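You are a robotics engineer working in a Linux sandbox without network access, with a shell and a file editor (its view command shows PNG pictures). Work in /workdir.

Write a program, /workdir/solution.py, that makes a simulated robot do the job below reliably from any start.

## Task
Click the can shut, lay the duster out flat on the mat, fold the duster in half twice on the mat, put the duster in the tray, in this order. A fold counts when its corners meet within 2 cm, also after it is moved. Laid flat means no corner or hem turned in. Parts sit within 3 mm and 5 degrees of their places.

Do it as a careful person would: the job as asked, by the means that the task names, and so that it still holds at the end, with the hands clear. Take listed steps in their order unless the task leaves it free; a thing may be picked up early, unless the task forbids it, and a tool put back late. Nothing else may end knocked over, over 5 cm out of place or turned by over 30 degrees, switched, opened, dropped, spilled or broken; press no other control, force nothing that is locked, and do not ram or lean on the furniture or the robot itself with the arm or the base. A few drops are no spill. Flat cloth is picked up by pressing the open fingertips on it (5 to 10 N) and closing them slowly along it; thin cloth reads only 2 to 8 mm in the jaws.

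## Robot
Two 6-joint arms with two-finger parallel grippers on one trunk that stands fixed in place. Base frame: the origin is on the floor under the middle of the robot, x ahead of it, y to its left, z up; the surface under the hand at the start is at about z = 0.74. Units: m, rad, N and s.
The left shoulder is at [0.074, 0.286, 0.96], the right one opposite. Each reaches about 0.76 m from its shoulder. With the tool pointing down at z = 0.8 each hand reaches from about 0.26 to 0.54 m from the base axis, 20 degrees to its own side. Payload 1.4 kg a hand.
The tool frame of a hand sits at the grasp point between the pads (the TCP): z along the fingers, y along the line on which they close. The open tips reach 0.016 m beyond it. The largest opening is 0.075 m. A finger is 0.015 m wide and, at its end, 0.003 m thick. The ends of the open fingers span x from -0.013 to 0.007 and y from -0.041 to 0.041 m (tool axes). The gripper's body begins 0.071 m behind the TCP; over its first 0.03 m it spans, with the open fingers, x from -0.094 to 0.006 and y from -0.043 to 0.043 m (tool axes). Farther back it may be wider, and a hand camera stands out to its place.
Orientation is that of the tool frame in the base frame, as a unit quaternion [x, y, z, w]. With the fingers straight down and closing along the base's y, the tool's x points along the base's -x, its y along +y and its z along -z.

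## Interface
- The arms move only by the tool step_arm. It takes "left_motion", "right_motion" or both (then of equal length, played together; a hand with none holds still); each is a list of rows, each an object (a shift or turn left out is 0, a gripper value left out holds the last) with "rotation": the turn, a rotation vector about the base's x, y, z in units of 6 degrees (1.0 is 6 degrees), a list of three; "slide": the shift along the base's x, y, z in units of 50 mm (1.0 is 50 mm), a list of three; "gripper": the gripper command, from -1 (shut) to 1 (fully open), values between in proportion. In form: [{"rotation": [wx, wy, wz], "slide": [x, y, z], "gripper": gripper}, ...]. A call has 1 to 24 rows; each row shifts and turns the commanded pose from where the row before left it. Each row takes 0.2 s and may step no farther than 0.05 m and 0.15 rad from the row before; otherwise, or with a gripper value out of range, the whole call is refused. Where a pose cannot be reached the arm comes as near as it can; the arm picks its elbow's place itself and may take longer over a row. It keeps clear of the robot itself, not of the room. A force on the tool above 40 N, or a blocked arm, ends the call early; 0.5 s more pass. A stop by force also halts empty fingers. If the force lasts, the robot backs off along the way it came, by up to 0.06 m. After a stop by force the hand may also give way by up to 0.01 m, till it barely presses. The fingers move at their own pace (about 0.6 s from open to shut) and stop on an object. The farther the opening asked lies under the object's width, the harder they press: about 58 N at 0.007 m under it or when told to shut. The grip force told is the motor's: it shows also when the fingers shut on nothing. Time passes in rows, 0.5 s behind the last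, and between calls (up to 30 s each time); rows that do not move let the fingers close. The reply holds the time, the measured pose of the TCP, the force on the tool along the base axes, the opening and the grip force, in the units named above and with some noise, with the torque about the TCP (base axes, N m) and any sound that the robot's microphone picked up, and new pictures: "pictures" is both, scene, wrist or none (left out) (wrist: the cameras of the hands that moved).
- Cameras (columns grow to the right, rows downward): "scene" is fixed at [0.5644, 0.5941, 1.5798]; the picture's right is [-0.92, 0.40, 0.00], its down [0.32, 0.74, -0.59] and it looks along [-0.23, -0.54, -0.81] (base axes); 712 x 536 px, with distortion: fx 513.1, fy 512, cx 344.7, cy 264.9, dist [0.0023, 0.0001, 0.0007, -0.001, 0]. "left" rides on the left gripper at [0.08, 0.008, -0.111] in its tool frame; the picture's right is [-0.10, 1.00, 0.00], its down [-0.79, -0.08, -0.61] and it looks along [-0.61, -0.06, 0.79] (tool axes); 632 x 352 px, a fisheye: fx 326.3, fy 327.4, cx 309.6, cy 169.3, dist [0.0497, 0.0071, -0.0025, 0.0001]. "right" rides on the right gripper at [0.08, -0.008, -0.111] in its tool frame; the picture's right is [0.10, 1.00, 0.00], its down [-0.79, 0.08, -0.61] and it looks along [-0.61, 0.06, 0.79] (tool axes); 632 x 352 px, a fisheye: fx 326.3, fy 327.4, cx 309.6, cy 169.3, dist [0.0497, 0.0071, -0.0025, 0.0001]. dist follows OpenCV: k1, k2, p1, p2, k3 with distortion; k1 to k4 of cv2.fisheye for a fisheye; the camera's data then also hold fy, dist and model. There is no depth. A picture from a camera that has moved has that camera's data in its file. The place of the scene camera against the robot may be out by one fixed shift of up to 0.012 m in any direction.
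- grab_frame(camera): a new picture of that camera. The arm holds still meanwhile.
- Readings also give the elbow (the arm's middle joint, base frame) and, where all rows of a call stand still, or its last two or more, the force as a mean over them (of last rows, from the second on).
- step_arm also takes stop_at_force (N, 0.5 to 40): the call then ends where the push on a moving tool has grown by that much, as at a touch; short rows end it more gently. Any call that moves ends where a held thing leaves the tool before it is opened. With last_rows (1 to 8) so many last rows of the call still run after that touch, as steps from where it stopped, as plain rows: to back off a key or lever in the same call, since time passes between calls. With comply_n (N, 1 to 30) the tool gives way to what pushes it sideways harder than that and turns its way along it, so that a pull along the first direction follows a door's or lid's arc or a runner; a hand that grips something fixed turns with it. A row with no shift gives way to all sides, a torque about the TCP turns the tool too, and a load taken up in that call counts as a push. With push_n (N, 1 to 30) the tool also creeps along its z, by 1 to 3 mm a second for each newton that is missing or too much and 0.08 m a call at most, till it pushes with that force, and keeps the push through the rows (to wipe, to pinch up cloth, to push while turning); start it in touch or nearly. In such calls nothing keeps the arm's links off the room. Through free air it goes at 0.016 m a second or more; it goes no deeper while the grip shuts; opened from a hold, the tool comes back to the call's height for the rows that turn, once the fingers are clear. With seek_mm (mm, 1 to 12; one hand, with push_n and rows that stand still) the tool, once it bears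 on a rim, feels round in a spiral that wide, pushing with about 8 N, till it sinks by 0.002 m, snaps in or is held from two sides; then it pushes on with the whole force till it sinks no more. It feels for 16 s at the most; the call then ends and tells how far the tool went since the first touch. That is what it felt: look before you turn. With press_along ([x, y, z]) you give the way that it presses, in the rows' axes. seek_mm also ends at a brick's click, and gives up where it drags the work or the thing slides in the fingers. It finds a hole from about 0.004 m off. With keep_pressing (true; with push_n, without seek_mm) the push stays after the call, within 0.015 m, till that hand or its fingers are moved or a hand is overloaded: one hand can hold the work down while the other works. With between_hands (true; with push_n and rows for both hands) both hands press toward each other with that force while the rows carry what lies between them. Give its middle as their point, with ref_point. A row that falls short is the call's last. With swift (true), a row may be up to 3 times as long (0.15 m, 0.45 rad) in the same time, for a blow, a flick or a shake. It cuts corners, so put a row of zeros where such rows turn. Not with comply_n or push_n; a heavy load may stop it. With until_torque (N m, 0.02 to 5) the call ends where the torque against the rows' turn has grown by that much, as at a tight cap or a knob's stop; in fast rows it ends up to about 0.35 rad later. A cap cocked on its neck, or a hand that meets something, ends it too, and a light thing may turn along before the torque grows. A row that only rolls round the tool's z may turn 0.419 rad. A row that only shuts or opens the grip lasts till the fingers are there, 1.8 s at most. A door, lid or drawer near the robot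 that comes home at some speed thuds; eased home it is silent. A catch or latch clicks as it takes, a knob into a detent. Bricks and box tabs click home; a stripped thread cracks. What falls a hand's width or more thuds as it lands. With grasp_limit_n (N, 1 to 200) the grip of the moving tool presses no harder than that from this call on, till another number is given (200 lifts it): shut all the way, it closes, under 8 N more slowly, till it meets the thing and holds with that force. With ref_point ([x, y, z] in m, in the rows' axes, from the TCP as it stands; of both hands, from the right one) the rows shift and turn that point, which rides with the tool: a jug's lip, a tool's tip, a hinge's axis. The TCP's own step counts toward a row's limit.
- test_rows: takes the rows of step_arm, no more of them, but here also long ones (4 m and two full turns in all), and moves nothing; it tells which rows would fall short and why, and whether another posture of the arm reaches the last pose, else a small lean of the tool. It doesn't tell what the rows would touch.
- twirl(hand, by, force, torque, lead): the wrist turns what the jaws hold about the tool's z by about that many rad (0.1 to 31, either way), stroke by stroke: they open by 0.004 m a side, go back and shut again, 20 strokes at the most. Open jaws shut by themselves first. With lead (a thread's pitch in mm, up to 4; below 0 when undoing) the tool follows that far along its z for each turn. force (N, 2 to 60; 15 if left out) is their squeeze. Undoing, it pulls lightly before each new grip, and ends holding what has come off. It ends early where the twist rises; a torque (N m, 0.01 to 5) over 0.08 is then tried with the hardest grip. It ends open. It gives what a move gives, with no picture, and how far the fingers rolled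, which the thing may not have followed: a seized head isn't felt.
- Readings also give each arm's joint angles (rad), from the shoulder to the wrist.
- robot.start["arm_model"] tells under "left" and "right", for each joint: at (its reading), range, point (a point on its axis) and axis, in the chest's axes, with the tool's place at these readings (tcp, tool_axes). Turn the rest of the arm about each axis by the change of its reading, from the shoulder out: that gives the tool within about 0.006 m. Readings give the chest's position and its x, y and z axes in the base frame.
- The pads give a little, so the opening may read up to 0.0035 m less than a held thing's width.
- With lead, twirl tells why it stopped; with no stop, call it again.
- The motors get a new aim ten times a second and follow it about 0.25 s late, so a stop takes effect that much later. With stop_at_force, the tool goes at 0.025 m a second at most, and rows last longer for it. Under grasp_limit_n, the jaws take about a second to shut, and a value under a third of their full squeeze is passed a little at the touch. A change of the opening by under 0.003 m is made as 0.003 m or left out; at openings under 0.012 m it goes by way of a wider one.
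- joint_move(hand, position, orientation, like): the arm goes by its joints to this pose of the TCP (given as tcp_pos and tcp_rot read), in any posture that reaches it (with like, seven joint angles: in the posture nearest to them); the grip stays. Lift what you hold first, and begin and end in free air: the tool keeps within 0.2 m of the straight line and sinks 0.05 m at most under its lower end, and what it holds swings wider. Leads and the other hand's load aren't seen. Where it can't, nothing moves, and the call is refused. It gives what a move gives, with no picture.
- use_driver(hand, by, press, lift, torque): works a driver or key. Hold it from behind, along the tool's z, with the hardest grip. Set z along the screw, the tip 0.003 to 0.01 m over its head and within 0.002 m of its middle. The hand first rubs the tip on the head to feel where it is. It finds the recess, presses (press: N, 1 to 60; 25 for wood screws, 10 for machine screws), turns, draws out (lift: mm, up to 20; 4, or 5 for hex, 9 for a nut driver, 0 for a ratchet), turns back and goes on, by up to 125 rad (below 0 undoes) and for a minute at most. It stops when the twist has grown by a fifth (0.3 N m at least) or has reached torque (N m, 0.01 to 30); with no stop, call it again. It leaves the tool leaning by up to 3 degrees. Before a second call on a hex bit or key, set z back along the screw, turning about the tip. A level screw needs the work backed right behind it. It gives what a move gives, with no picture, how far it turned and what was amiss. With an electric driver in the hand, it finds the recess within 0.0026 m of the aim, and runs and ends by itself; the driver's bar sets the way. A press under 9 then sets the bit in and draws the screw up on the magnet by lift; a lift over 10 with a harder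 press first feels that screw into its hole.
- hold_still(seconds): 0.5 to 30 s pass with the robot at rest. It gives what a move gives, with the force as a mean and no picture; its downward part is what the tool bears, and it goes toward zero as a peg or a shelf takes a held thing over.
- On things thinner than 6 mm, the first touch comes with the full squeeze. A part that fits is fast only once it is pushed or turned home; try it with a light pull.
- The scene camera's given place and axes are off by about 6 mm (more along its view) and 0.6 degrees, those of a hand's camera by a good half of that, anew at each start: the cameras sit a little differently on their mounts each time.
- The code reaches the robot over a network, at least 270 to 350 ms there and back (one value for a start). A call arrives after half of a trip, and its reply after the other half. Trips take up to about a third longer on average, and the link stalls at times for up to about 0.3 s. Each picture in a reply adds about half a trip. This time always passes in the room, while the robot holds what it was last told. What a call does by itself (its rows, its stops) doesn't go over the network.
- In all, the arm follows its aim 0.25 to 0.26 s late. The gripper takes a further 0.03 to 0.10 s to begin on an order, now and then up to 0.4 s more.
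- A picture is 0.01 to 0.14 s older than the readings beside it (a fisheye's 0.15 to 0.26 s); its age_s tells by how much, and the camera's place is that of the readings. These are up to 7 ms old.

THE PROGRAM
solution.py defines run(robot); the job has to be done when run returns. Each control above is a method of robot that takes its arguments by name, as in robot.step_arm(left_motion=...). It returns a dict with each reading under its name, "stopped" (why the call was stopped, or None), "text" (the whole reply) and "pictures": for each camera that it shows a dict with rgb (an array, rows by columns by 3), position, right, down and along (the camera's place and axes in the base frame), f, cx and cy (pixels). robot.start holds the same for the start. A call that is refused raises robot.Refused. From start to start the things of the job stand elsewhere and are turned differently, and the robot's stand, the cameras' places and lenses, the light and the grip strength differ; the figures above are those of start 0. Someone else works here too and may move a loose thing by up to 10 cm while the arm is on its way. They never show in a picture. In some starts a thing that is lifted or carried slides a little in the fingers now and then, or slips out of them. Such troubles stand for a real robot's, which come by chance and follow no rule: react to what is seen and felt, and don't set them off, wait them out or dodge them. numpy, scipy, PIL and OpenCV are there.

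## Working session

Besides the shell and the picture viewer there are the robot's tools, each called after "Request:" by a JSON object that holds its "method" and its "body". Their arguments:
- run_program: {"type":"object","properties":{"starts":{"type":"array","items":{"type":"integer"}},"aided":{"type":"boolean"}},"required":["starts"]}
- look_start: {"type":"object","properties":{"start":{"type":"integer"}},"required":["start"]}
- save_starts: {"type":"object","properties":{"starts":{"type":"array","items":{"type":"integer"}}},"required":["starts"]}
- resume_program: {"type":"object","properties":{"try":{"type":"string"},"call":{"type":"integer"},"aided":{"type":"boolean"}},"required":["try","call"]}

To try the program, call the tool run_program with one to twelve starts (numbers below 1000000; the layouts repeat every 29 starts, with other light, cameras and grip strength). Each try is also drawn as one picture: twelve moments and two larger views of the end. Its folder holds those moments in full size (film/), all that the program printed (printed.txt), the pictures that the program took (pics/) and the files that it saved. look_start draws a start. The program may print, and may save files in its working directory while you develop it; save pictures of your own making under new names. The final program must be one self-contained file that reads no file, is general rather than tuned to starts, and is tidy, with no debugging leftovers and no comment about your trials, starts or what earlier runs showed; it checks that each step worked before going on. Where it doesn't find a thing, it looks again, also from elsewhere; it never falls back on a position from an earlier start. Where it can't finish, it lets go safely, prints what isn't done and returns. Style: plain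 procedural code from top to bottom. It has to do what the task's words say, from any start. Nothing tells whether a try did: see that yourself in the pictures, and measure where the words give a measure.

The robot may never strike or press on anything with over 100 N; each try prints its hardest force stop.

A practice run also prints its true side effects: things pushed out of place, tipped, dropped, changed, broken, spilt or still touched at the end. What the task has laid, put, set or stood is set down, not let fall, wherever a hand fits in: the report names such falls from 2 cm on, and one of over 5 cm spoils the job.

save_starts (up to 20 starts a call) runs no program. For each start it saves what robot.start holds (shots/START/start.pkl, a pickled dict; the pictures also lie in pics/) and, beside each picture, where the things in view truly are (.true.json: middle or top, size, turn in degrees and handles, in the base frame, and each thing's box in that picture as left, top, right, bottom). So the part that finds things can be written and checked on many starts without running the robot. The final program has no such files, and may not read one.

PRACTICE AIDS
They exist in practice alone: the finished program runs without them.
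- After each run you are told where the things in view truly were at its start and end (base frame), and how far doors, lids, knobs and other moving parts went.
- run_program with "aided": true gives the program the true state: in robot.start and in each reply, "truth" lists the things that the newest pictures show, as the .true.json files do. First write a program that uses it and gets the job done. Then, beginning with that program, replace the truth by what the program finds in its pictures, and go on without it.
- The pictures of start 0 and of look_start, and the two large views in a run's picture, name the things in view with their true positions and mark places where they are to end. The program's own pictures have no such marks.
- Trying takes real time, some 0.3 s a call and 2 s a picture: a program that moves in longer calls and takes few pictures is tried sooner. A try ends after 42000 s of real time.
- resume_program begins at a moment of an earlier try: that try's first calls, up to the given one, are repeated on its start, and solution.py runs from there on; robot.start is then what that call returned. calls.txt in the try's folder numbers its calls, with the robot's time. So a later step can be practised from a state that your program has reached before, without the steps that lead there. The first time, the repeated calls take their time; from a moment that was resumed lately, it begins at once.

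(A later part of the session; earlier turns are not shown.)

```bash
cd /workdir/dev; cat cloth.py
```

```text
# ---------------------------------------------------------------- holding the duster

PRESS = {"push_n": 7, "press_along": [0, 0, -1]}
AWKWARD = 3.5
SPAN = 0.25
HANG = 0.345


def obstacles(hand):
    """Posts on the can, the tray and the other hand."""
    other = OTHER[hand]
    return np.vstack([ring(S["can"], 0.03, 0.045), tray_posts(*S["tray"]), hand_points(*pose(other), opening(other))])


def facing(hand, xy, yaw, lean=0, width=0.04):
    """The cheapest way to stand on a point with the fingers facing about along yaw: its cost and the hand's turn."""
    p, posts, best = above(xy, 0.0), obstacles(hand), (np.inf, None)
    for off in (0, 15, -15, 30, -30, 45, -45):
        if abs(off) / 30 < best[0]:
            R = posed(hand, p, yaw + off, lean)[1]
            cost = (abs(off) / 30 + 4 * (1 + R[2, 2]) + 30 * max(0, 0.2 - margin(hand, p, R))
                    + 300 * max(0, 0.015 - clearance(hand_points(p, R, width), posts)))
            best = min(best, (cost, R), key=lambda choice: choice[0])
    return best


def tilted(R, way, degrees):
    """The hand's turn with its side toward this way raised."""
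    return rot(np.radians(degrees) * np.r_[way[1], -way[0], 0]) @ R


def pinch(hand, xy, R, width=0.04, level=0.008):
    """Press the open fingertips down, close them slowly and lift a little."""
    if not lower(hand, above(xy, level), R, widths={hand: width}):
        return False
    press([hand], width, 5, **PRESS)
    z, roll = height(hand), np.degrees(pose(hand)[1][2, 1]); off = (pose(hand)[0][:2] - xy) @ R[:2, :2] * 1000 #dbg
    shut([hand], 6, **PRESS)
    S["pinched"] = pose(hand)[0][:2]
    move({hand: (above(aim(hand)[0], 0.02), R)}, 0.012, rest=1)
    print(" pinch %s %s w %.0f roll %.1f/%.1f lean %.0f off %.0f %.0f z %.1f up %.0f o %.1f" % (hand, sys._getframe(1).f_code.co_name, width * 1000, np.degrees(R[2, 1]), roll, np.degrees(np.arcsin(-R[2, 0])), *off, z * 1000, height(hand) * 1000, opening(hand) * 1000)) #dbg
    return holding([hand]) and opening(hand) > 0.0012


def take_corner(hand, corner, bite):
    """Pinch a corner this far in from its tip, after a close look at it; a miss is followed by another kind of bite."""
    for deeper, width, tilt in ((0, 0.058, 0), (0.003, 0.045, 0), (0.004, 0.06, 2), (0.006, 0.06, -2)):
        cost, R = facing(hand, corner["point"], corner["inward"], width=width)
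        if cost > AWKWARD:
            continue
        parts = duster_borders(hover(hand, corner["point"], R, 0.07, width), corner["point"], 0.1)
        corner = outermost(parts, corner["inward"] + 180, corner["point"], 0.04)
        if corner is None:
            return False
        if pinch(hand, corner["point"] + (bite + deeper) * direction(corner["inward"]), tilted(R, R[:, 1], tilt), width):
            return True
    return False


def take_tip(hand, tip, inward):
    """Creep up on a tip that stands out of the heap till the fingers catch its very end."""
    outward = -direction(inward)
    for distance in (0.14, 0.06):
        cost, R = facing(hand, tip + 0.01 * outward, inward, 20)
        if cost > AWKWARD:
            return False
        border, sure = duster_border(hover(hand, tip, R, distance), tip, 0.12, 0.012)
        near = border[sure & (np.linalg.norm(border - tip, axis=1) < 0.3 * distance)]
        if not len(near):
            return False
        tip = near[np.argmax(near @ outward)]
    ahead = unit(-R[:2, 0])
    if not lower(hand, above(tip - 0.014 * ahead, 0.004), R):
        return False
    for k in range(9):
        if shut([hand]) and opening(hand) > 0.0014:
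            print(" crept", k, opening(hand)) #dbg
            return True
        grip([hand], [0.04])
        settle({hand: (above(tip + (0.005 * k - 0.009) * ahead, 0.004), R)}, 0, 1)
    return False


def take_patch(hand, xy, level):
    """Pinch up whatever lies on top at a point."""
    cost, R = facing(hand, xy, heading(xy - shoulder(hand)[:2]))
    travel({hand: (above(xy, 0.08), R)}, 0.1, {hand: 0.04})
    return cost < AWKWARD and pinch(hand, xy, R, level=level)


def side_by_side(middle, face, span, level, toe=35):
    """Poses for both hands, level and turned toward each other."""
    return {hand: reaching(hand, above(middle + side * span / 2 * direction(face + 90), level), tool(face - side * toe))
            for hand, side in SIDE.items()}


def sweep(start, face, span, stops, toe=35, **options):
    """Carry both hands side by side through stops: each a way ahead of the start and a height. True if both still hold."""
    paths, last = {hand: [] for hand in HANDS}, {hand: aim(hand) for hand in HANDS}
    for ahead, level in stops:
        goals = side_by_side(start + ahead * direction(face), face, span, level, toe)
        rows = max(len(line(hand, last[hand], goals[hand], 0.025)) for hand in HANDS)
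        for hand in HANDS:
            paths[hand] += line(hand, last[hand], goals[hand], rows=rows)
        last = goals
    play({hand: path + [None] * 2 for hand, path in paths.items()}, **options)
    return holding(HANDS)


def carry(hand, start, way, yaw, stops, **options):
    """Take one hand through stops: each a way from the start and a height."""
    path, last = [], aim(hand)
    for ahead, level in stops:
        goal = reaching(hand, *posed(hand, above(start + ahead * way, level), yaw))
        path, last = path + line(hand, last, goal, 0.018), goal
    return play({hand: path + [None] * 2}, **options)


def release(hands, width=0.016):
    grip(hands, [width] * 3)
    move({hand: reaching(hand, aim(hand)[0] - 0.06 * aim(hand)[1][:, 2], aim(hand)[1]) for hand in hands}, 0.015)


def stand(goals, width):
    """Bring the hands just over these poses, ready to press down."""
    travel({hand: (p + 0.035 * UP, R) for hand, (p, R) in goals.items()}, 0.08, {hand: width for hand in goals})
    return settle({hand: (p + 0.025 * UP, R) for hand, (p, R) in goals.items()}, 0.004, loose=0.012)


def iron(hand, hem, outward):
    """Smooth the duster toward a place on its hem: one finger pins it down and the other strokes outward as the hand opens."""
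    way, gaps = direction(outward), np.linspace(0, 0.072, 9)[1:]
    pin = above(hem - 0.066 * way, 0.003)
    yaw = heading(pin - shoulder(hand))
    if stand({hand: (pin, tilted(posed(hand, pin, yaw + wrap(outward + 90 - yaw, 180), most=40)[1], way, 3.5))}, 0) and press([hand], 0, 9, **PRESS):
        p, R = aim(hand)
        play({hand: [(p + np.r_[gap / 2 * way, 0.025 * gap], R) for gap in gaps] + [None]}, {hand: gaps}, **PRESS)
    move({hand: (above(pose(hand)[0], 0.06), aim(hand)[1])}, 0.02)


def spread(corners):
    """Undo the pinch at corners: stand astride the ridge that it left and open the fingers."""
    spots = {hand: c["point"] + 0.03 * direction(c["inward"]) for hand, c in corners.items()}
    turns = {hand: facing(hand, spots[hand], wrap(c["inward"], 180), width=0.05) for hand, c in corners.items()}
    goals = {hand: (above(spots[hand], 0.003), R) for hand, (cost, R) in turns.items() if cost < AWKWARD}
    if goals:
        if stand(goals, 0.02):
            press(goals, 0.02, 9, **PRESS)
            grip(goals, [0.03, 0.04] + [0.05] * 4, **PRESS)
        shift(goals, 0.08 * UP, 0.02)


def set_down():
    """Lower what the hands still hold of the duster, let go of it and draw the hands back."""
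    hands = [hand for hand in HANDS if holding([hand])]
    if hands:
        move({hand: reaching(hand, above(aim(hand)[0], 0.015), aim(hand)[1]) for hand in hands}, 0.025, rest=1)
        release(hands)
    park()


# ---------------------------------------------------------------- laying the duster flat

def near_edge():
    return max(S["mat"][0] - S["mat"][3] + 0.02, 0.245)


def between_hands():
    return (aim("left")[0] + aim("right")[0])[:2] / 2


def find_duster(level=0.003):
    """With the hands out of the way, the duster's outline from the scene picture, or else from a hand's camera."""
    set_down()
    centre, view = S["mat"][:2], look()
    can, score = find_disc(view, LID, S["can"], 0.15, 0.045)
    S["can"] = can if score > 0.35 else S["can"]
    border, sure = duster_border(view, centre + [0.02, 0], 0.48, level)
    for hand, spot in (("right", (0.05, -0.22)), ("left", (0, 0)), ("right", (0, -0.4)), ("left", (0, 0.3))):
        if area_of(border) > 0.06 and sure.mean() > 0.5:
            break
        seen = duster_border(overlook(hand, centre + spot), centre + spot, 0.3, level)
        border, sure = max((border, sure), seen, key=lambda found: area_of(found[0]))
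        park([hand])
    return border, sure


def take_two(four):
    """Take the two near corners of a duster that lies mostly open."""
    face = heading(four[3]["tip"] - four[0]["tip"]) - 90
    return abs(wrap(face)) < 40 and all(take_corner(hand, dict(corner, inward=face - 45 * SIDE[hand]), 0.004)
                                        for hand, corner in (("right", four[0]), ("left", four[3])))


def take_one(border, sure, attempt):
    """Take a corner that lies clear, or else a tip of the heap, or else its middle; gives the hand that holds it."""
    middle = border.mean(0)
    if length(middle - S["tray"][0]) < 0.08:
        tip = border[np.argmax(border @ direction(-135))]
        return "left" if any(take_patch("left", tip + inside * unit(middle - tip), 0.02) for inside in (0.045, 0.07, 0.1)) else None
    corners = [(facing(hand, c["tip"], c["inward"])[0] + SIDE[hand] - 10 * min(c["hems"]), hand, c)
               for c in corners_of(border, sure) if c["clean"] and area_of(border) > 0.55 for hand in HANDS]
    for _, hand, corner in sorted(corners, key=lambda choice: choice[0])[:2]:
        if take_corner(hand, corner, 0.008):
            return hand
        park()
    hand = min(HANDS, key=lambda hand: length(middle - shoulder(hand)[:2]) + (0.12, 0.12, -0.02)[attempt % 3] * SIDE[hand])
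    seen = duster_border(overlook(hand, middle, 0.2), middle, 0.19, 0.015)[0] if area_of(border) < 0.33 else border
    if area_of(seen) < 0.06:
        return None
    middle = (seen.min(0) + seen.max(0)) / 2
    for turn in np.roll([-135, 180, -90, 135], -attempt)[:3]:
        tip = seen[np.argmax(seen @ direction(turn * -SIDE[hand]))]
        if take_tip(hand, tip, heading(middle - tip)):
            return hand
    return hand if take_patch(hand, middle, 0.03) else None


def trail(hand, start, way, yaw, stops):
    """Let the duster hang from one hand, then draw it onto the mat so that its lowest point, a corner, trails behind."""
    if height(hand) < 0.2:
        move({hand: reaching(hand, above(aim(hand)[0], 0.13), aim(hand)[1])}, 0.03)
        move({hand: posed(hand, above(aim(hand)[0], 0.2), heading(aim(hand)[0] - shoulder(hand)), 10, 60)}, 0.03)
    move({hand: posed(hand, above((start + aim(hand)[0][:2]) / 2, 0.42), yaw, 30, 70)}, 0.03)
    move({hand: posed(hand, above(start, 0.43), yaw, 30, 70)}, 0.03, rest=4)
    report(" hang") #dbg
    for along, level in stops:
        move({hand: posed(hand, above(start + along * direction(way), level), yaw, 20, 70)}, 0.025)
    return holding([hand])


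def regrip(hand):
    """Lay the duster down away from the robot and take the corner that trails with the right hand."""
    start = np.array([0.3, min(S["mat"][1] - 0.05, 0.11)])
    trail(hand, start, 0, heading(start + [0.15, 0] - shoulder(hand)[:2]), [(0.0, 0.39), (0.08, 0.31), (0.25, 0.13), (0.3, 0.04)])
    tail = outermost([find_duster()], 180)
    print(" regrip", tail and (tail["tip"], round(tail["angle"]), tail["hems"])) #dbg
    return tail is not None and (take_tip("right", tail["point"], tail["inward"]) or take_corner("right", tail, 0.004))


def take_hem(least):
    """Trail the duster from the right hand and, if it is long enough, take a hem near the trailing corner with the left."""
    start = np.array([S["mat"][0] / 2 + 0.19, min(S["mat"][1] + 0.13, 0.265)])
    if not trail("right", start, -100, 70, [(0.0, 0.39), (0.1, 0.32), (0.31, 0.13)]):
        return False
    spot, held = start - [0, 0.01], pose("right")[0][:2]
    parts = duster_borders(hover("left", spot, posed("left", above(spot, 0.1), -80)[1], 0.17), spot, 0.19)
    tail = outermost(parts, 80)
    print(" tail", tail and (tail["tip"], round(tail["angle"]), tail["hems"], round(length(tail["point"] - held), 3))) #dbg
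    if tail is None or length(tail["point"] - held) < least:
        return False
    side = 0 if tail["hems"][1] < 0.05 < tail["hems"][0] else 1
    border = np.vstack([border for border, _ in parts])
    spot = border[np.argmin(np.linalg.norm(border - tail["point"] - 0.06 * tail["ways"][side], axis=1))]
    inward = direction(heading(spot - tail["point"]) + (90, -90)[side])
    cost, R = facing("left", spot, heading(held - spot))
    if cost > AWKWARD:
        return False
    travel({"left": (above(spot + 0.012 * inward, 0.04), R)}, 0.06, {"left": 0.04})
    return any(pinch("left", spot + bite * inward, tilted(R, R[:, 1] * (R[:2, 1] @ inward), tilt))
               for bite, tilt in ((0.008, 3), (0.024, 0), (0.012, 5)))


def take_neighbour():
    """Hang the duster between a corner and the far hem, lay the corner that hangs lowest on the mat and take it instead of the hem."""
    start = np.array([near_edge(), S["mat"][1]])
    sweep(start, 0, 0.26, [(0.06, 0.2)], 60)
    sweep(start, 0, 0.3, [(0.0, 0.27)], 60)
    if not sweep(start, 0, 0.3, [(0.0, 0.24), (0.1, 0.17), (0.27, 0.05)], 50):
        return False
    move({"left": reaching("left", aim("left")[0] - 0.03 * UP, aim("left")[1])}, 0.015, rest=1)
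    grip(["left"], [0.02, 0.04, 0.04])
    spot, held = start + [0.07, 0], pose("right")[0][:2]
    corner = outermost(duster_borders(hover("left", spot, posed("left", above(spot, 0.1), -30)[1], 0.16), spot, 0.19), 170)
    print(" next", corner and (corner["tip"], round(corner["angle"]), corner["hems"], round(length(corner["tip"] - held), 3))); report(" wedge") #dbg
    return corner is not None and length(corner["point"] - held) > 0.17 and take_corner("left", corner, 0.008)


def open_out(hand):
    """From any hold on the duster, work on till the hands hold two neighbouring corners."""
    for least in (0.27, 0.27, 0.26, 0.2):
        if hand == "right" and take_hem(least):
            return take_neighbour()
        park([OTHER[hand]])
        if not (holding([hand]) and regrip(hand)):
            return False
        hand = "right"
    return False


def leave_corners(right, left):
    """Let go of the duster and, if it lies open, undo the pinch at these two of its four corners."""
    border, _ = find_duster()
    if area_of(border) > 0.8:
        four, _ = four_corners(border)
        spread({"right": four[right], "left": four[left]})


def lay_out(span):
    """Let the duster hang from two corners far out, then draw it flat onto the mat toward the robot."""
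    start = np.array([max(S["mat"][0] - S["mat"][3] + 0.032, 0.262), S["mat"][1] + 0.005])
    far = next((ahead for ahead in np.arange(0.38, 0.28, -0.01)
                if min(margin(hand, *goal) for hand, goal in side_by_side(start + [ahead, 0], 0, span, 0.3).items()) > 0.15), 0.28)
    sweep(between_hands(), 0, span - 0.025, [(0.03, 0.15)])
    if sweep(start, 0, span - 0.01, [(far - 0.27, 0.32)]):
        sweep(start, 0, span, [(far, 0.3), (far - 0.01, 0.25), (far - 0.15, 0.17), (0.13, 0.095)])
        sweep(start, 0, span + 0.018, [(0.06, 0.04), (0.0, 0.012)])
    leave_corners(0, 3)


def turn_over(span):
    """Let the duster hang from two corners and draw it flat away from the robot, so that its other face is up."""
    start = np.array([0.27, S["mat"][1]])
    if sweep(between_hands(), 0, span, [(0.06, 0.15), (0.08, HANG)]):
        sweep(start, 0, span, [(0.0, HANG)])
        sweep(start, 0, span, [(0.0, 0.26), (0.08, 0.18)])
        sweep(start, 0, span + 0.018, [(0.23, 0.08), (0.3, 0.035), (0.34, 0.012)], 60)
    leave_corners(1, 2)


def best_side(four, sides, stuck):
    """The side to hang the duster from, counted from the near one: it has true corners, and the duster is short across it."""
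    faults = [abs(sides[k] - HEM + 0.007) + 0.5 * (sides[k - 1] + sides[k - 3])
              + sum(0.0003 * min(abs(c["angle"] - 90), 40) for c in (four[k - 1], four[k])) for k in range(4)]
    print(" faults", (np.array(faults) - 0.29) * 1000) #dbg
    return int(np.argmin(np.add(faults, [0.2 if stuck else -0.02, 0.008, 1, 0])))


def steer(four, by, diagonal):
    """Press on the corners of a diagonal and steer the duster to the mat's middle, turning it by this angle and pulling it taut."""
    right, left = four[diagonal]["point"], four[diagonal + 2]["point"]
    middle, goal = (right + left) / 2, np.array([max(S["mat"][0] - 0.03, 0.394), S["mat"][1]])
    radius, paths = length(left - right) / 2 - 0.045, {hand: [] for hand in HANDS}
    for t in np.linspace(0, 1, 5 + 4 * int(abs(by) / 25)):
        for hand, side in SIDE.items():
            spot = middle + t * (goal - middle) + side * radius * direction(heading(left - right) + t * by)
            paths[hand].append(reaching(hand, above(spot, 0.0), tool((t - 0.5) * by - 15 * side)))
    going = stand({hand: paths[hand][0] for hand in HANDS}, 0) and press(HANDS, 0, 10, **PRESS)
    for k in range(1, len(paths["left"]), 4):
        going = going and play({hand: [(np.r_[p[:2], aim(hand)[0][2]], R) for p, R in paths[hand][k:k + 4]] for hand in HANDS}, **PRESS)
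    ends = {hand: goal + side * (radius + 0.012) * direction(heading(left - right) + by) for hand, side in SIDE.items()}
    for _ in range(2):
        lag = {hand: np.clip(ends[hand] - pose(hand)[0][:2], -0.02, 0.02) for hand in HANDS}
        going = going and move({hand: (aim(hand)[0] + np.r_[lag[hand], 0], aim(hand)[1]) for hand in HANDS}, 0.006, rest=1, **PRESS)
    move({hand: (np.r_[pose(hand)[0][:2], aim(hand)[0][2]], aim(hand)[1]) for hand in HANDS}, 0.02)
    shift(HANDS, 0.08 * UP, 0.02)


def turned_in(border):
    """The corners that an open duster lacks, by number: where its outline ends there, and which way the tip should point."""
    (middle, _, turn), ears = cv2.minAreaRect(border.astype(np.float32)), {}
    for k, corner in enumerate(four_corners(border)[0]):
        outward = wrap(turn, 90) - 135 + 90 * k
        reach = ((border - middle) @ direction(outward)).max()
        if corner["blunt"] > 0.008 or corner["angle"] > 110 or reach < 0.184:
            ears[k] = middle + reach * direction(outward), outward
    return ears


def diagonals(four):
    return [four[k + 2]["point"] - four[k]["point"] for k in (0, 1)]


def lies_flat(border, least):
    """Whether an outline is that of the whole duster, with no corner or hem turned in."""
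    four, sides = four_corners(border)
    if four: print("flat? %.3f" % area_of(border), sides, np.array([*map(length, diagonals(four))]), [(round(c["angle"]), round(c["blunt"] * 1000)) for c in four], "%.3f" % beyond_mat(border)); report(" truly t=%.0f" % S["reply"]["time"]) #dbg
    return (area_of(border) > least and sides.min() > 0.26 and min(map(length, diagonals(four))) > 0.385
            and (area_of(border) > least + 0.025 or not turned_in(border)))


def well_placed(border, over):
    """Whether an outline lies square on the mat, give or take this much, where both hands can take its near corners."""
    right, _, _, left = (corner["point"] for corner in four_corners(border)[0])
    return beyond_mat(border) < over and min(right[0], left[0]) > 0.232 and abs(heading(left - right) - 90) < 25


def smooth(turned):
    """If the duster lies open, pull it taut along its diagonals and stroke out corners that are turned in. Gives its outline."""
    (border, sure), diagonal, strokes = find_duster(), None, [0] * 4
    for turn in range(4):
        if area_of(border) < (0.8, 0.82, 0.87, 0.9)[turn] or (lies_flat(border, 0.945 - 0.005 * turn) and well_placed(border, 0.004)):
            break
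        four, _ = four_corners(border)
        stroking = turn % 2 != turned or area_of(border) > 0.94
        ears = {k: ear for k, ear in turned_in(border).items() if stroking and strokes[k] < 2}
        print(" side", "".join("e%d" % k for k in ears) or "s") #dbg
        for k, (end, outward) in ears.items():
            iron(HANDS[k < 2], end + (0.012, 0.026)[strokes[k]] * direction(outward), outward)
            park([HANDS[k < 2]])
            strokes[k] += 1
        if not ears:
            diagonal = int(np.argmin([*map(length, diagonals(four))])) if diagonal is None else 1 - diagonal
            steer(four, 90 - heading(sum(diagonals(four))), diagonal)
        border, sure = find_duster()
    return border, sure


def lay_flat():
    """Work the duster open till it lies flat on the mat within both hands' reach; gives its corners, or None."""
    passes, before, near_misses, tucked_under = 0, 0.0, 0, False
    for attempt in range(12):
        if S["reply"]["time"] > LIMIT: return None #dbg
        (border, sure), tucked_under = smooth(tucked_under), False
        if not len(border):
            continue
        (four, sides), area = four_corners(border), area_of(border)
        if lies_flat(border, max(0.895, 0.925 - 0.01 * near_misses)) and well_placed(border, 0.012):
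            return four
        near_misses += area > 0.895
        if area > min(0.56 + 0.07 * passes, 0.8) and sides.max() > 0.25:
            side = best_side(four, sides, area < before + 0.3 * (0.95 - before))
            by = wrap(90 - heading(four[side - 1]["tip"] - four[side]["tip"]))
            tucked_under = area > 0.895 and bool({1, 2} & {(k - side) % 4 for k in turned_in(border)})
            print(" side", "NRFL"[side] + "O" * tucked_under, round(by)) #dbg
            if abs(by) > 30 or min(four[0]["point"][0], four[3]["point"][0]) < 0.232:
                steer(four, np.clip(by, -100, 100), int(by < -20))
                four, sides = four_corners(find_duster()[0])
                report(" turned") #dbg
            passes, before = passes + 1, 0.0 if side else area
            if 0.18 < sides[0] < 0.33 and take_two(four):
                (turn_over if tucked_under else lay_out)(np.clip(sides[0], 0.245, 0.265))
        else:
            passes, before = 0, 0.0
            hand = take_one(border, sure, attempt)
            if hand and open_out(hand):
                lay_out(0.258)
    return None
```

```bash
cd /workdir/dev; cat see.py tray.py
```

```text
# ---------------------------------------------------------------- seeing the duster

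HEM = 0.297
STEP = 0.002


def covered(view):
    """The pixels that the robot itself fills."""
    log = view["log"]
    mask = tidy((np.ptp(log, axis=2) < 0.22) & (log.max(2) < 4.3), 5).astype(np.uint8)
    if view["name"] == "scene":
        return mask
    points = project(view, hand_points(*to_true(view["name"], view["pivot"], view["tool"]), view["opening"]))
    fingers = points[:30].reshape(5, 2, 3, 2)
    for part in (fingers[:, 0], fingers[:, 1], fingers[4]):
        cv2.fillConvexPoly(mask, cv2.convexHull(part.reshape(-1, 2).astype(np.int32)), 1)
    return cv2.dilate(mask, np.ones((9, 9), np.uint8))


def duster_borders(view, centre, half, level=0.003):
    """The outlines of the duster's visible parts, largest first: points anticlockwise in even steps, and which are not hidden."""
    cell = 0.0015 if half > 0.2 else 0.001
    grid, log, seen = overhead(view, centre, half, level, cell)
    hidden = ~seen | (overhead(dict(view, log=covered(view)), centre, half, level, cell)[1] > 0)
    hidden[[0, -1]] = hidden[:, [0, -1]] = True
    hidden = cv2.dilate(hidden.astype(np.uint8), np.ones((5, 5), np.uint8)) > 0
    borders = []
    for part in blobs(tidy(colour(log, "yellow") & seen), 0.0005 / cell ** 2):
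        columns, rows = max(cv2.findContours(part.astype(np.uint8), cv2.RETR_EXTERNAL, cv2.CHAIN_APPROX_NONE)[0], key=len)[:, 0].T
        points = sum(np.roll(grid[rows, columns], k, axis=0) for k in (-1, 0, 1)) / 3
        walked = np.r_[0, np.cumsum(np.linalg.norm(np.diff(points, axis=0), axis=1))]
        picks = np.searchsorted(walked, np.arange(0, walked[-1], STEP))
        if cv2.contourArea(points.astype(np.float32), True) < 0:
            picks = picks[::-1]
        borders.append((points[picks], ~hidden[rows, columns][picks]))
    return borders


def duster_border(view, centre, half, level=0.003):
    return (duster_borders(view, centre, half, level) or [(np.zeros((0, 2)), np.zeros(0, bool))])[0]


def hem_from(border, sure, start, way):
    """The straight stretch of outline that leaves a point: a point on it, its direction and its length."""
    found = border[start], unit(border[(start + 10 * way) % len(border)] - border[start]), 0.0
    for reach in (0.025, 0.04, 0.06, 0.08, 0.12, 0.16, 0.2, 0.25):
        picks = (start + way * np.arange(4, int(reach / STEP))) % len(border)
        middle = border[picks].mean(0)
        along, across = np.linalg.svd(border[picks] - middle, full_matrices=False)[2]
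        if not sure[picks].all() or np.abs((border[picks] - middle) @ across).max() > 0.002 + 0.025 * reach:
            break
        found = (middle, along * np.sign(along @ found[1]), reach) if reach < 0.1 else found[:2] + (reach,)
    return found


def corners_of(border, sure):
    """The outline's tips. Ways and hems are the directions and straight lengths to the right and left, seen from outside."""
    ahead, behind = np.roll(border, -10, axis=0) - border, np.roll(border, 10, axis=0) - border
    angles = np.degrees(np.arctan2(behind[:, 1], behind[:, 0]) - np.arctan2(ahead[:, 1], ahead[:, 0])) % 360
    sharpest = np.min([np.roll(angles, k) for k in range(-7, 8)], axis=0) if len(border) else angles
    corners = []
    for i in np.nonzero((angles == sharpest) & (angles < 140) & sure)[0]:
        (a, right, hem_a), (b, left, hem_b) = hem_from(border, sure, i, 1), hem_from(border, sure, i, -1)
        angle, tip = (heading(left) - heading(right)) % 360, border[i]
        if 60 < angle < 120 and min(hem_a, hem_b) > 0:
            tip = a + right * np.linalg.solve(np.c_[right, -left], b - a)[0]
        blunt = np.linalg.norm(border - tip, axis=1).min()
        corners.append({"tip": tip, "point": border[i], "angle": angle, "inward": heading(right) + angle / 2, "ways": (right, left),
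                        "hems": (hem_a, hem_b), "blunt": blunt, "clean": abs(angle - 90) < 15 and min(hem_a, hem_b) > 0.03 and blunt < 0.008})
    return corners


def corners_in(view, centre, half, level=0.003):
    return [corner for part in duster_borders(view, centre, half, level) for corner in corners_of(*part)]


def area_of(border):
    """An outline's area as a share of the whole duster's."""
    return cv2.contourArea(border.astype(np.float32)) / HEM ** 2 if len(border) else 0.0


def corner_at(border, sure, point, inward):
    """The corner at a point of an outline; where the outline is round, a blunt one stands in."""
    near = [c for c in corners_of(border, sure) if length(c["point"] - point) < 0.012 and abs(wrap(c["inward"] - inward)) < 50]
    blunt = {"tip": point, "point": point, "angle": 180, "inward": inward, "ways": (direction(inward - 45), direction(inward + 45)),
             "hems": (0, 0), "blunt": 0.02, "clean": False}
    return min(near, key=lambda c: length(c["point"] - point), default=blunt)


def outermost(parts, outward, centre=(0, 0), reach=np.inf):
    """The visible corner that stands out farthest in a direction, within reach of a point, or None."""
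    found = []
    for border, sure in parts:
        points = border[sure & (np.linalg.norm(border - centre, axis=1) < reach)]
        if len(points):
            found.append(corner_at(border, sure, points[np.argmax(points @ direction(outward))], outward + 180))
    return max(found, key=lambda c: c["point"] @ direction(outward), default=None)


def four_corners(border, face=0.0):
    """The outline's corners toward near right, far right, far left and near left, and the sides that end at them."""
    if not len(border):
        return None, np.zeros(4)
    four = [outermost([(border, np.ones(len(border), bool))], face + outward) for outward in (-135, -45, 45, 135)]
    return four, np.array([length(four[k]["tip"] - four[k - 1]["tip"]) for k in range(4)])


def beyond_mat(border):
    """How far an outline reaches over the mat's edge."""
    x, y, turn, a, b = S["mat"]
    return float((np.abs((border - [x, y]) @ rot([0, 0, turn])[:2, :2]) - [a, b]).max())


def layer_gap(view, near, inward, level):
    """At a folded corner: the tip that all layers' hems frame, and how far apart the layers' own tips lie. Edges show as fine shadows."""
    grid, log, seen = overhead(view, near + 0.03 * direction(inward), 0.075, level, 0.0005)
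    hems, lost = np.array([direction(inward - 45), direction(inward + 45)]), 0.04
    cloth = blobs(tidy(colour(log, "yellow") & seen), 8000)
    if not cloth:
        return near, lost
    shade = cv2.GaussianBlur(log[..., :2].mean(2), (0, 0), 1.3)
    slope = np.dstack([cv2.Sobel(shade, -1, 0, 1), cv2.Sobel(shade, -1, 1, 0)])
    slope /= np.median(np.linalg.norm(slope[cloth[0]], axis=1)) + 1e-6
    steep = np.linalg.norm(slope, axis=2)
    plain = cloth[0] & ~np.any(blobs((steep > 2.4) & (np.abs(slope @ direction(inward)) > 0.3 * steep), 70), axis=0)
    top = blobs(cv2.distanceTransform(plain.astype(np.uint8), cv2.DIST_L2, 5) > 10, 1000)

    def tip_of(mask, reach):
        inside = grid[mask] @ hems.T
        return inside[inside.sum(1) < inside.sum(1).min() + reach].min(0) @ hems

    tip = tip_of(cloth[0], 0.03)
    depth = (grid - tip) @ hems.T
    inner = (cv2.erode(cloth[0].astype(np.uint8), np.ones((21, 21), np.uint8)) > 0) & (depth.min(2) > 0.026) & (depth.sum(2) < 0.1)
    flap = (np.abs(slope[inner] @ direction(inward)) > 3.5).sum()
    DBG[:] = grid, log, top and top[0], ~plain, flap, [] #dbg
    if not top or flap > 200:
        return tip, lost
    tips = [tip_of(top[0], 0.008) - 0.011 * direction(inward)]
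    for k, short in enumerate(hems @ (tips[0] - tip)):
        if short > 0.007:
            tips.append(tip_of(cloth[0] & (depth[..., k] < short - 0.004), 0.004))
    DBG[5] = tips #dbg
    return tip, max(length(a - b) for a in tips for b in tips + [tip])


# ---------------------------------------------------------------- the tray

def wall_grip(tray, wall, along, flip, lean):
    """The hand's pose on one of the tray's walls."""
    middle, turn = tray
    xy = middle + (TRAY_SIDE / 2 - 0.003) * direction(turn + wall) + along * direction(turn + wall + 90)
    return above(xy, 0.013), tool(turn + wall + flip, lean)


def slide_tray(tray, goal, posts):
    """Slide the tray by one wall; gives the hand's poses at the start and the end, or None."""
    hand = "left"
    goal = goal[0], tray[1] + wrap(goal[1] - tray[1], 90)

    def cost(choice):
        poses = [wall_grip(place, *choice) for place in (tray, goal)]
        return (abs(choice[1]) * 10 + abs(choice[3]) / 20 + 30 * max(0, 0.3 - min(margin(hand, *p) for p in poses))
                + sum(abs(wrap(heading(-R[:, 0]) - heading(p - shoulder(hand)))) / 180 for p, R in poses)
                + 150 * max(0, 0.03 - min(clearance(hand_points(*p, 0.045), posts) for p in poses)))

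    choice = min(((wall, along, flip, lean) for wall in (0, 90, 180, 270) for along in (-0.06, 0, 0.06)
                  for flip in (-90, 90) for lean in (0, 10, 20)), key=cost)
    p, R = wall_grip(tray, *choice)
    travel({hand: (p + 0.035 * UP, R)}, widths={hand: 0.045})
    settle({hand: (p + 0.03 * UP, R)}, 0.004)
    if not (shift([hand], -0.028 * UP, 0.005, stop_at_force=8) and settle({hand: (p, R)}, 0.003)):
        return None
    grip([hand], [0], grasp_limit_n=25)
    if not 0.0015 < opening(hand) < 0.012:
        return None
    before, off = pose(hand), aim(hand)[0] - pose(hand)[0]
    rows = int(max(length(goal[0] - tray[0]) / 0.015, abs(goal[1] - tray[1]) / 4)) + 1
    path = [wall_grip((tray[0] + t * (goal[0] - tray[0]), tray[1] + t * (goal[1] - tray[1])), *choice) for t in np.arange(1, rows + 1) / rows]
    play({hand: [(q + off * UP, Q) for q, Q in path] + [None] * 2})
    settle({hand: path[-1]}, 0.004, 1)
    return before, pose(hand)


def move_tray(goal, posts, tolerance):
    """Bring the tray to a place, looking after each slide. The place that it came from is kept."""
    slid = None
    for attempt in range(5):
        tray = search_tray()
        if tray is None:
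            park()
            continue
        if slid and "tray_home" not in S:
            (p0, R0), (p1, R1) = slid
            back = R0 @ R1.T
            S["tray_home"] = p0[:2] + back[:2, :2] @ (tray[0] - p1[:2]), tray[1] + heading(back[:, 0])
        S["tray"], place = tray, goal(tray)
        if length(place[0] - tray[0]) < tolerance and abs(wrap(place[1] - tray[1], 90)) < 6:
            return True
        if attempt < 4:
            slid = slide_tray(tray, place, posts)
            grip(["left"], [0.045] * 2, grasp_limit_n=200)
            shift(["left"], 0.06 * UP, 0.02)
            park()
    return False


def clear_mat():
    """Slide the tray off the mat, to its left."""
    x, y, turn, _, half = S["mat"]
    return move_tray(lambda tray: (np.array([np.clip(tray[0][0], x - 0.05, 0.5), y + half + 0.145]), np.degrees(turn)), np.zeros((0, 3)), 0.015)
```

```bash
cd /workdir/dev; sed -n 1,330p core.py
```

```text
import cv2
import numpy as np
from scipy.optimize import least_squares
from scipy.spatial.transform import Rotation

HANDS = ("left", "right")
SIDE = {"left": 1.0, "right": -1.0}
OTHER = {"left": "right", "right": "left"}
UP = np.array([0.0, 0.0, 1.0])
TABLE = 0.74
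OPEN = 0.075
DOWN_TOOL = np.diag([-1.0, 1.0, -1.0])
TIP = np.array([0.003, 0.0, 0.016])
ERROR_TERMS = 24

S = {}


# ---------------------------------------------------------------- geometry

def unit(v):
    v = np.asarray(v, float)
    return v / (np.linalg.norm(v) + 1e-12)


def length(v):
    return float(np.linalg.norm(v))


def rot(v):
    return cv2.Rodrigues(np.asarray(v, float))[0]


def rotvec(R):
    return Rotation.from_matrix(R).as_rotvec()


def heading(v):
    return float(np.degrees(np.arctan2(v[1], v[0])))


def direction(degrees):
    return np.array([np.cos(np.radians(degrees)), np.sin(np.radians(degrees))])


def wrap(degrees, period=360.0):
    return (degrees + period / 2) % period - period / 2


def above(xy, level):
    return np.array([xy[0], xy[1], TABLE + level])


# ---------------------------------------------------------------- arm model

def tool(yaw, pitch=0.0):
    """Fingers down, turned by yaw and leaning forward by pitch (degrees)."""
    return rot([0, 0, np.radians(yaw)]) @ rot([0, -np.radians(pitch), 0]) @ DOWN_TOOL


def shoulder(hand):
    return np.array([0.06, 0.3 * SIDE[hand], 0.96])


def arm_chain(hand, p, R):
    """Joint points and axes for a TCP pose, and how far it is from the arm's limits."""
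    upper, fore = 0.264, 0.2523
    wrist = p - 0.044 * R[:, 0] - 0.1663 * R[:, 2]
    w = wrist - shoulder(hand)
    Z = rot([0, 0, np.arctan2(w[1], w[0])])
    M = Z.T @ R @ DOWN_TOOL
    pitch, side, roll = np.arctan2(M[0, 2], M[2, 2]), -np.arcsin(np.clip(M[1, 2], -1, 1)), np.arctan2(M[1, 0], M[1, 1])
    x, z = np.hypot(w[0], w[1]) - 0.02 + 0.074 * np.sin(pitch), w[2] + 0.074 * np.cos(pitch)
    span = np.hypot(x, z)
    bend = np.arccos(np.clip((span ** 2 - upper ** 2 - fore ** 2) / (2 * upper * fore), -1, 1))
    lift = np.arctan2(x, z) - np.arctan2(fore * np.sin(bend), upper + fore * np.cos(bend))
    elbow = bend + 0.2402
    room = min((upper + fore - span) * 8, 3.054 - elbow, 1.536 - abs(pitch + np.pi - lift - elbow),
               1.536 - abs(side), 2.059 - abs(roll), lift + 1.2)
    P = Z @ rot([0, pitch, 0])
    top = shoulder(hand) + 0.02 * Z[:, 0]
    points = [shoulder(hand), top, top + upper * Z @ [np.sin(lift), 0, np.cos(lift)], wrist + 0.074 * P[:, 2], wrist, wrist]
    return np.array(points), np.array([UP, Z[:, 1], Z[:, 1], Z[:, 1], P[:, 0], R[:, 2]]), room


def error_basis(hand, p, R):
    """Turn and shift of the tool for each kind of error: joint zeros, mounts, sag and link lengths."""
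    points, axes, _ = arm_chain(hand, p, R)
    joint = np.c_[axes, np.cross(axes, p - points)]
    load = np.sum(axes * np.cross(p - 0.04 * R[:, 0] - 0.13 * R[:, 2] - points, -UP), axis=1)
    eye, none = np.eye(3), np.zeros((3, 3))
    links = np.diff(points[1:5], axis=0)
    return np.vstack([0.03 * joint,
                      0.012 * np.c_[eye, np.cross(eye, p - points[0])][:2], 0.007 * np.c_[none, eye],
                      0.008 * np.c_[R.T, none], 0.005 * np.c_[none, R.T],
                      0.1 * (joint * load[:, None])[1:5],
                      0.003 * np.c_[none, links / np.linalg.norm(links, axis=1, keepdims=True)]]).T


def read_pose(hand, reply=None):
    reply = reply or S["reply"]
    return np.array(reply[hand + "_tcp_pos"], float), Rotation.from_quat(reply[hand + "_tcp_rot"]).as_matrix()


def to_true(hand, p, R):
    """Where the fingertips truly are when the arm reads this pose."""
    e = error_basis(hand, p, R) @ S["error"][hand]
    R = rot(e[:3]) @ R
    return p + e[3:] + R @ (TIP + S["tip"][hand]), R


def to_read(hand, tip, R):
    p, Q = tip - R @ TIP, R
    for _ in range(3):
        e = error_basis(hand, p, Q) @ S["error"][hand]
        p, Q = tip - e[3:] - R @ (TIP + S["tip"][hand]), rot(-e[:3]) @ R
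    return p, Q


def pose(hand):
    return to_true(hand, *read_pose(hand))


def aim(hand):
    return to_true(hand, *S["aim"][hand])


def hand_points(tip, R, width):
    """Points on the fingers, the gripper's body and, last, the camera."""
    fingers = [(x, side * (width / 2 + 0.003 + 0.27 * s), -s) for s in (0, 0.015, 0.03, 0.05, 0.07) for side in (-1, 1)
               for x in (0.004, -0.006 - 0.45 * s, -0.016 - 0.9 * s)]
    body = [(x, y, -s) for x in (0.005, -0.045, -0.097) for y in (-0.05, 0, 0.05) for s in (0.087, 0.13, 0.18)]
    return tip + np.array(fingers + body + [(0.04, 0, -0.135), (0.08, 0, -0.121)]) @ R.T


def clearance(points, posts):
    """The least distance from points to upright posts given by their tops."""
    d = points[:, None] - posts[None]
    d[..., 2] = np.maximum(d[..., 2], 0)
    return float(np.sqrt((d ** 2).sum(2).min())) if len(posts) else 1.0


def margin(hand, tip, R):
    """How easily a pose is reached: below 0 not at all, from 0.2 on freely. The robot's own beam and post count."""
    p, Q = to_read(hand, np.asarray(tip, float), R)
    points = hand_points(p + Q @ TIP, Q, OPEN)
    beam = np.maximum(points[:, 0] - 0.172, points[:, 2] - 0.86).min()
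    post = length((points[-1] - shoulder(hand))[:2]) - 0.095
    return min(arm_chain(hand, p, Q)[2], 16 * beam, 16 * post)


def easiest(hand, tip, turns):
    """The first of these turns that the arm reaches with ease, or else the best."""
    tip, best = np.asarray(tip, float), None
    for R in turns:
        room = min(margin(hand, tip, R), 0.2)
        if best is None or room > best[0]:
            best = room, R
        if room >= 0.2:
            break
    return tip, best[1]


def posed(hand, tip, yaw, lean=0.0, most=35.0):
    """A pose at this point with both fingertips level, leaning as nearly as it can by lean."""
    return easiest(hand, tip, (tool(yaw, pitch) for pitch in sorted(np.arange(-20, most + 0.1, 2.5), key=lambda pitch: abs(pitch - lean))))


def reaching(hand, tip, R):
    """A pose at this point, turned like R but leaning away from the shoulder as far as the arm needs."""
    outward = heading(tip - shoulder(hand))
    return easiest(hand, tip, (tool(outward, tilt) @ tool(outward).T @ R for tilt in np.arange(0, 70, 2.5)))


# ---------------------------------------------------------------- motion

def line(hand, start, goal, step=0.03, rows=None):
    """Poses along a straight way; the wrist rolls the way round that it can."""
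    (p0, R0), (p1, R1) = start, goal
    y0, y1 = (heading(p - shoulder(hand)) + wrap(heading(R[:, 1]) - 90 - heading(p - shoulder(hand))) for p, R in (start, goal))
    L0, L1 = tool(y0).T @ R0, tool(y1).T @ R1
    lean = rotvec(L1 @ L0.T)
    rows = rows or max(1, int(np.ceil(max(length(p1 - p0) / step, np.hypot(length(lean), np.radians(y1 - y0)) / 0.13))))
    return [(p0 + (p1 - p0) * t, tool(y0 + (y1 - y0) * t) @ rot(lean * t) @ L0) for t in np.arange(1, rows + 1) / rows]


def next_row(hand, goal):
    """The row that leads to a pose (None: the last one). Friction holds each joint back, so each is sent a little farther."""
    (p0, R0), (sent, turned) = S["aim"][hand], S["sent"][hand]
    p, R = S["aim"][hand] = (p0, R0) if goal is None else to_read(hand, *goal)
    points, axes, _ = arm_chain(hand, p, R)
    J = np.c_[axes, np.cross(axes, p - points)].T
    turning = np.linalg.lstsq(J, np.r_[rotvec(R @ R0.T), p - p0], rcond=1e-3)[0]
    slack = np.array([0.004, 0.047 * length((points[4] - points[0])[:2]), 0.012, 0.01, 0.01, 0.01])
    S["lead"][hand] = np.clip(S["lead"][hand] + 6 * (turning - np.clip(turning, -0.001, 0.001)), -slack, slack)
    lead = J @ S["lead"][hand]
    slide, turn = p + lead[3:] - sent, rotvec(rot(lead[:3]) @ R @ turned.T)
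    share = 1 / max(1, length(slide) / 0.0495, length(turn) / 0.148)
    S["sent"][hand] = sent + share * slide, rot(share * turn) @ turned
    return {"slide": (share * slide / 0.05).tolist(), "rotation": (share * turn / np.radians(6)).tolist()}


def restart(hand):
    """Go on from the pose that the arm reads."""
    S["aim"][hand], S["sent"][hand], S["lead"][hand], S["pressed"][hand] = read_pose(hand), read_pose(hand), np.zeros(6), np.inf


def rebase(hand, change):
    """Take it that the arm's aim has moved unseen, as it does in pressing."""
    for key in ("aim", "sent"):
        S[key][hand] = S[key][hand][0] + change, S[key][hand][1]


def play(paths, widths=None, **options):
    """Send true fingertip poses, one a row (None holds still), with the openings wanted in each row."""
    widths, count = widths or {}, max(len(path) for path in paths.values())
    for first in range(0, count, 24):
        motions, last = {}, min(count, first + 24)
        for hand, path in paths.items():
            rows = motions[hand + "_motion"] = [next_row(hand, path[k] if k < len(path) else None) for k in range(first, last)]
            for row, width in zip(rows, np.atleast_1d(widths.get(hand, []))[first:]):
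                row["gripper"] = float(np.clip(2 * width / OPEN - 1, -1, 1))
        S["reply"] = S["robot"].step_arm(**motions, **{k: v for k, v in options.items() if k != "pictures" or last == count})
        S["heard"] += str(S["reply"].get("heard") or "")
        cut_short = S["reply"]["stopped"] or "hand out of reach" in S["reply"]["text"]
        for hand in paths:
            z, aimed = read_pose(hand)[0][2], S["aim"][hand][0][2]
            if cut_short:
                restart(hand)
            elif "push_n" in options:
                rebase(hand, (z - options["push_n"] / 500 - aimed) * UP)
                S["pressed"][hand] = z
            elif z > S["pressed"][hand] + 0.006:
                rebase(hand, (z - aimed) * UP)
                S["pressed"][hand] = np.inf
        if cut_short:
            return False
    return True


def move(goals, step=0.04, widths=None, rest=0, **options):
    """Straight lines to the goals, all hands arriving together."""
    starts = {hand: aim(hand) for hand in goals}
    rows = max(len(line(hand, starts[hand], goals[hand], step)) for hand in goals)
    return play({hand: line(hand, starts[hand], goals[hand], rows=rows) + [None] * rest for hand in goals}, widths, **options)


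def shift(hands, offset, step=0.03, **options):
    return move({hand: (aim(hand)[0] + offset, aim(hand)[1]) for hand in hands}, step, **options)


def grip(hands, widths, **options):
    return play({hand: [None] * len(widths) for hand in hands}, {hand: widths for hand in hands}, **options)


def press(hands, width, rows, **options):
    """Press the fingertips down. The first row takes up the joints' slack, or the tips would slide outward."""
    return play({hand: [(aim(hand)[0] - 0.005 * UP, aim(hand)[1])] + [None] * rows for hand in hands}, {hand: width for hand in hands}, **options)


def opening(hand):
    return S["reply"][hand + "_opening"]


def height(hand):
    return pose(hand)[0][2] - TABLE


def blocked(hand):
    """Whether something holds the hand up."""
    return aim(hand)[0][2] - pose(hand)[0][2] < -0.022 or S["reply"][hand + "_wrist_force"][2] > 16


def settle(goals, tolerance=0.002, tries=3, loose=0.008):
    """Correct the hands till they read at these poses."""
    def worst():
        return max(length(p - pose(hand)[0]) + 0.06 * length(rotvec(R @ pose(hand)[1].T)) for hand, (p, R) in goals.items())

    for _ in range(tries):
        if not tolerance < worst() < 0.045 or any(map(blocked, goals)):
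            break
        if not move({hand: (aim(hand)[0] + p - pose(hand)[0], R @ pose(hand)[1].T @ aim(hand)[1]) for hand, (p, R) in goals.items()}, 0.012, rest=1):
            return False
    with open("settle.txt", "a") as out: out.write("%s %d %.1f %.1f\n" % (sys._getframe(1).f_code.co_name, _, worst() * 1000, tolerance * 1000)) #dbg
    return worst() < loose


def lower(hand, p, R, **options):
    """Come down the last few centimetres onto a point, straight from above."""
    return (margin(hand, p, R) > 0.05 and move({hand: (p + 0.02 * UP, R)}, 0.015, rest=1, **options)
            and settle({hand: (p + 0.018 * UP, R)}, 0.006, 2, loose=0.015) and not blocked(hand)
            and shift([hand], p + 0.002 * UP - pose(hand)[0], 0.006, rest=1) and settle({hand: (p, R)}))


def travel(goals, level=0.12, widths=None, **options):
    """Go to the goals over the top of everything on the table."""
    paths = {}
    for hand, (p, R) in goals.items():
        here = aim(hand)
        rise, over = (reaching(hand, above(q, level), Q) if q[2] < TABLE + level - 0.01 else (q, Q) for q, Q in (here, (p, R)))
        paths[hand] = line(hand, here, rise, 0.035) + line(hand, rise, over, 0.045) + line(hand, over, (p, R), 0.025) + [None] * 2
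    arrived = play(paths, widths, **options)
    for hand in goals:
        off = read_pose(hand)[0] - S["aim"][hand][0]
        if length(off) > 0.012:
            rebase(hand, off)
    return arrived


def shut(hands, rows=3, **options):
    """Close the fingers; true if each hand then holds something."""
    grip(hands, list(np.linspace(max(map(opening, hands)), 0, rows + 1)[1:]), **options)
    for _ in range(3):
        if S["reply"]["stopped"]:
            grip(hands, [0], **options)
    return holding(hands)


def holding(hands):
    return all(0.0003 < opening(hand) < 0.018 for hand in hands)


# ---------------------------------------------------------------- cameras

def lens(cam):
    return np.array([cam["f"], cam.get("fy", cam["f"])]), np.array([cam["cx"], cam["cy"]]), np.array(cam.get("dist", [0.0] * 5), float)


def rays(cam, pixels):
    """Unit rays through pixels, in the camera's own axes."""
```

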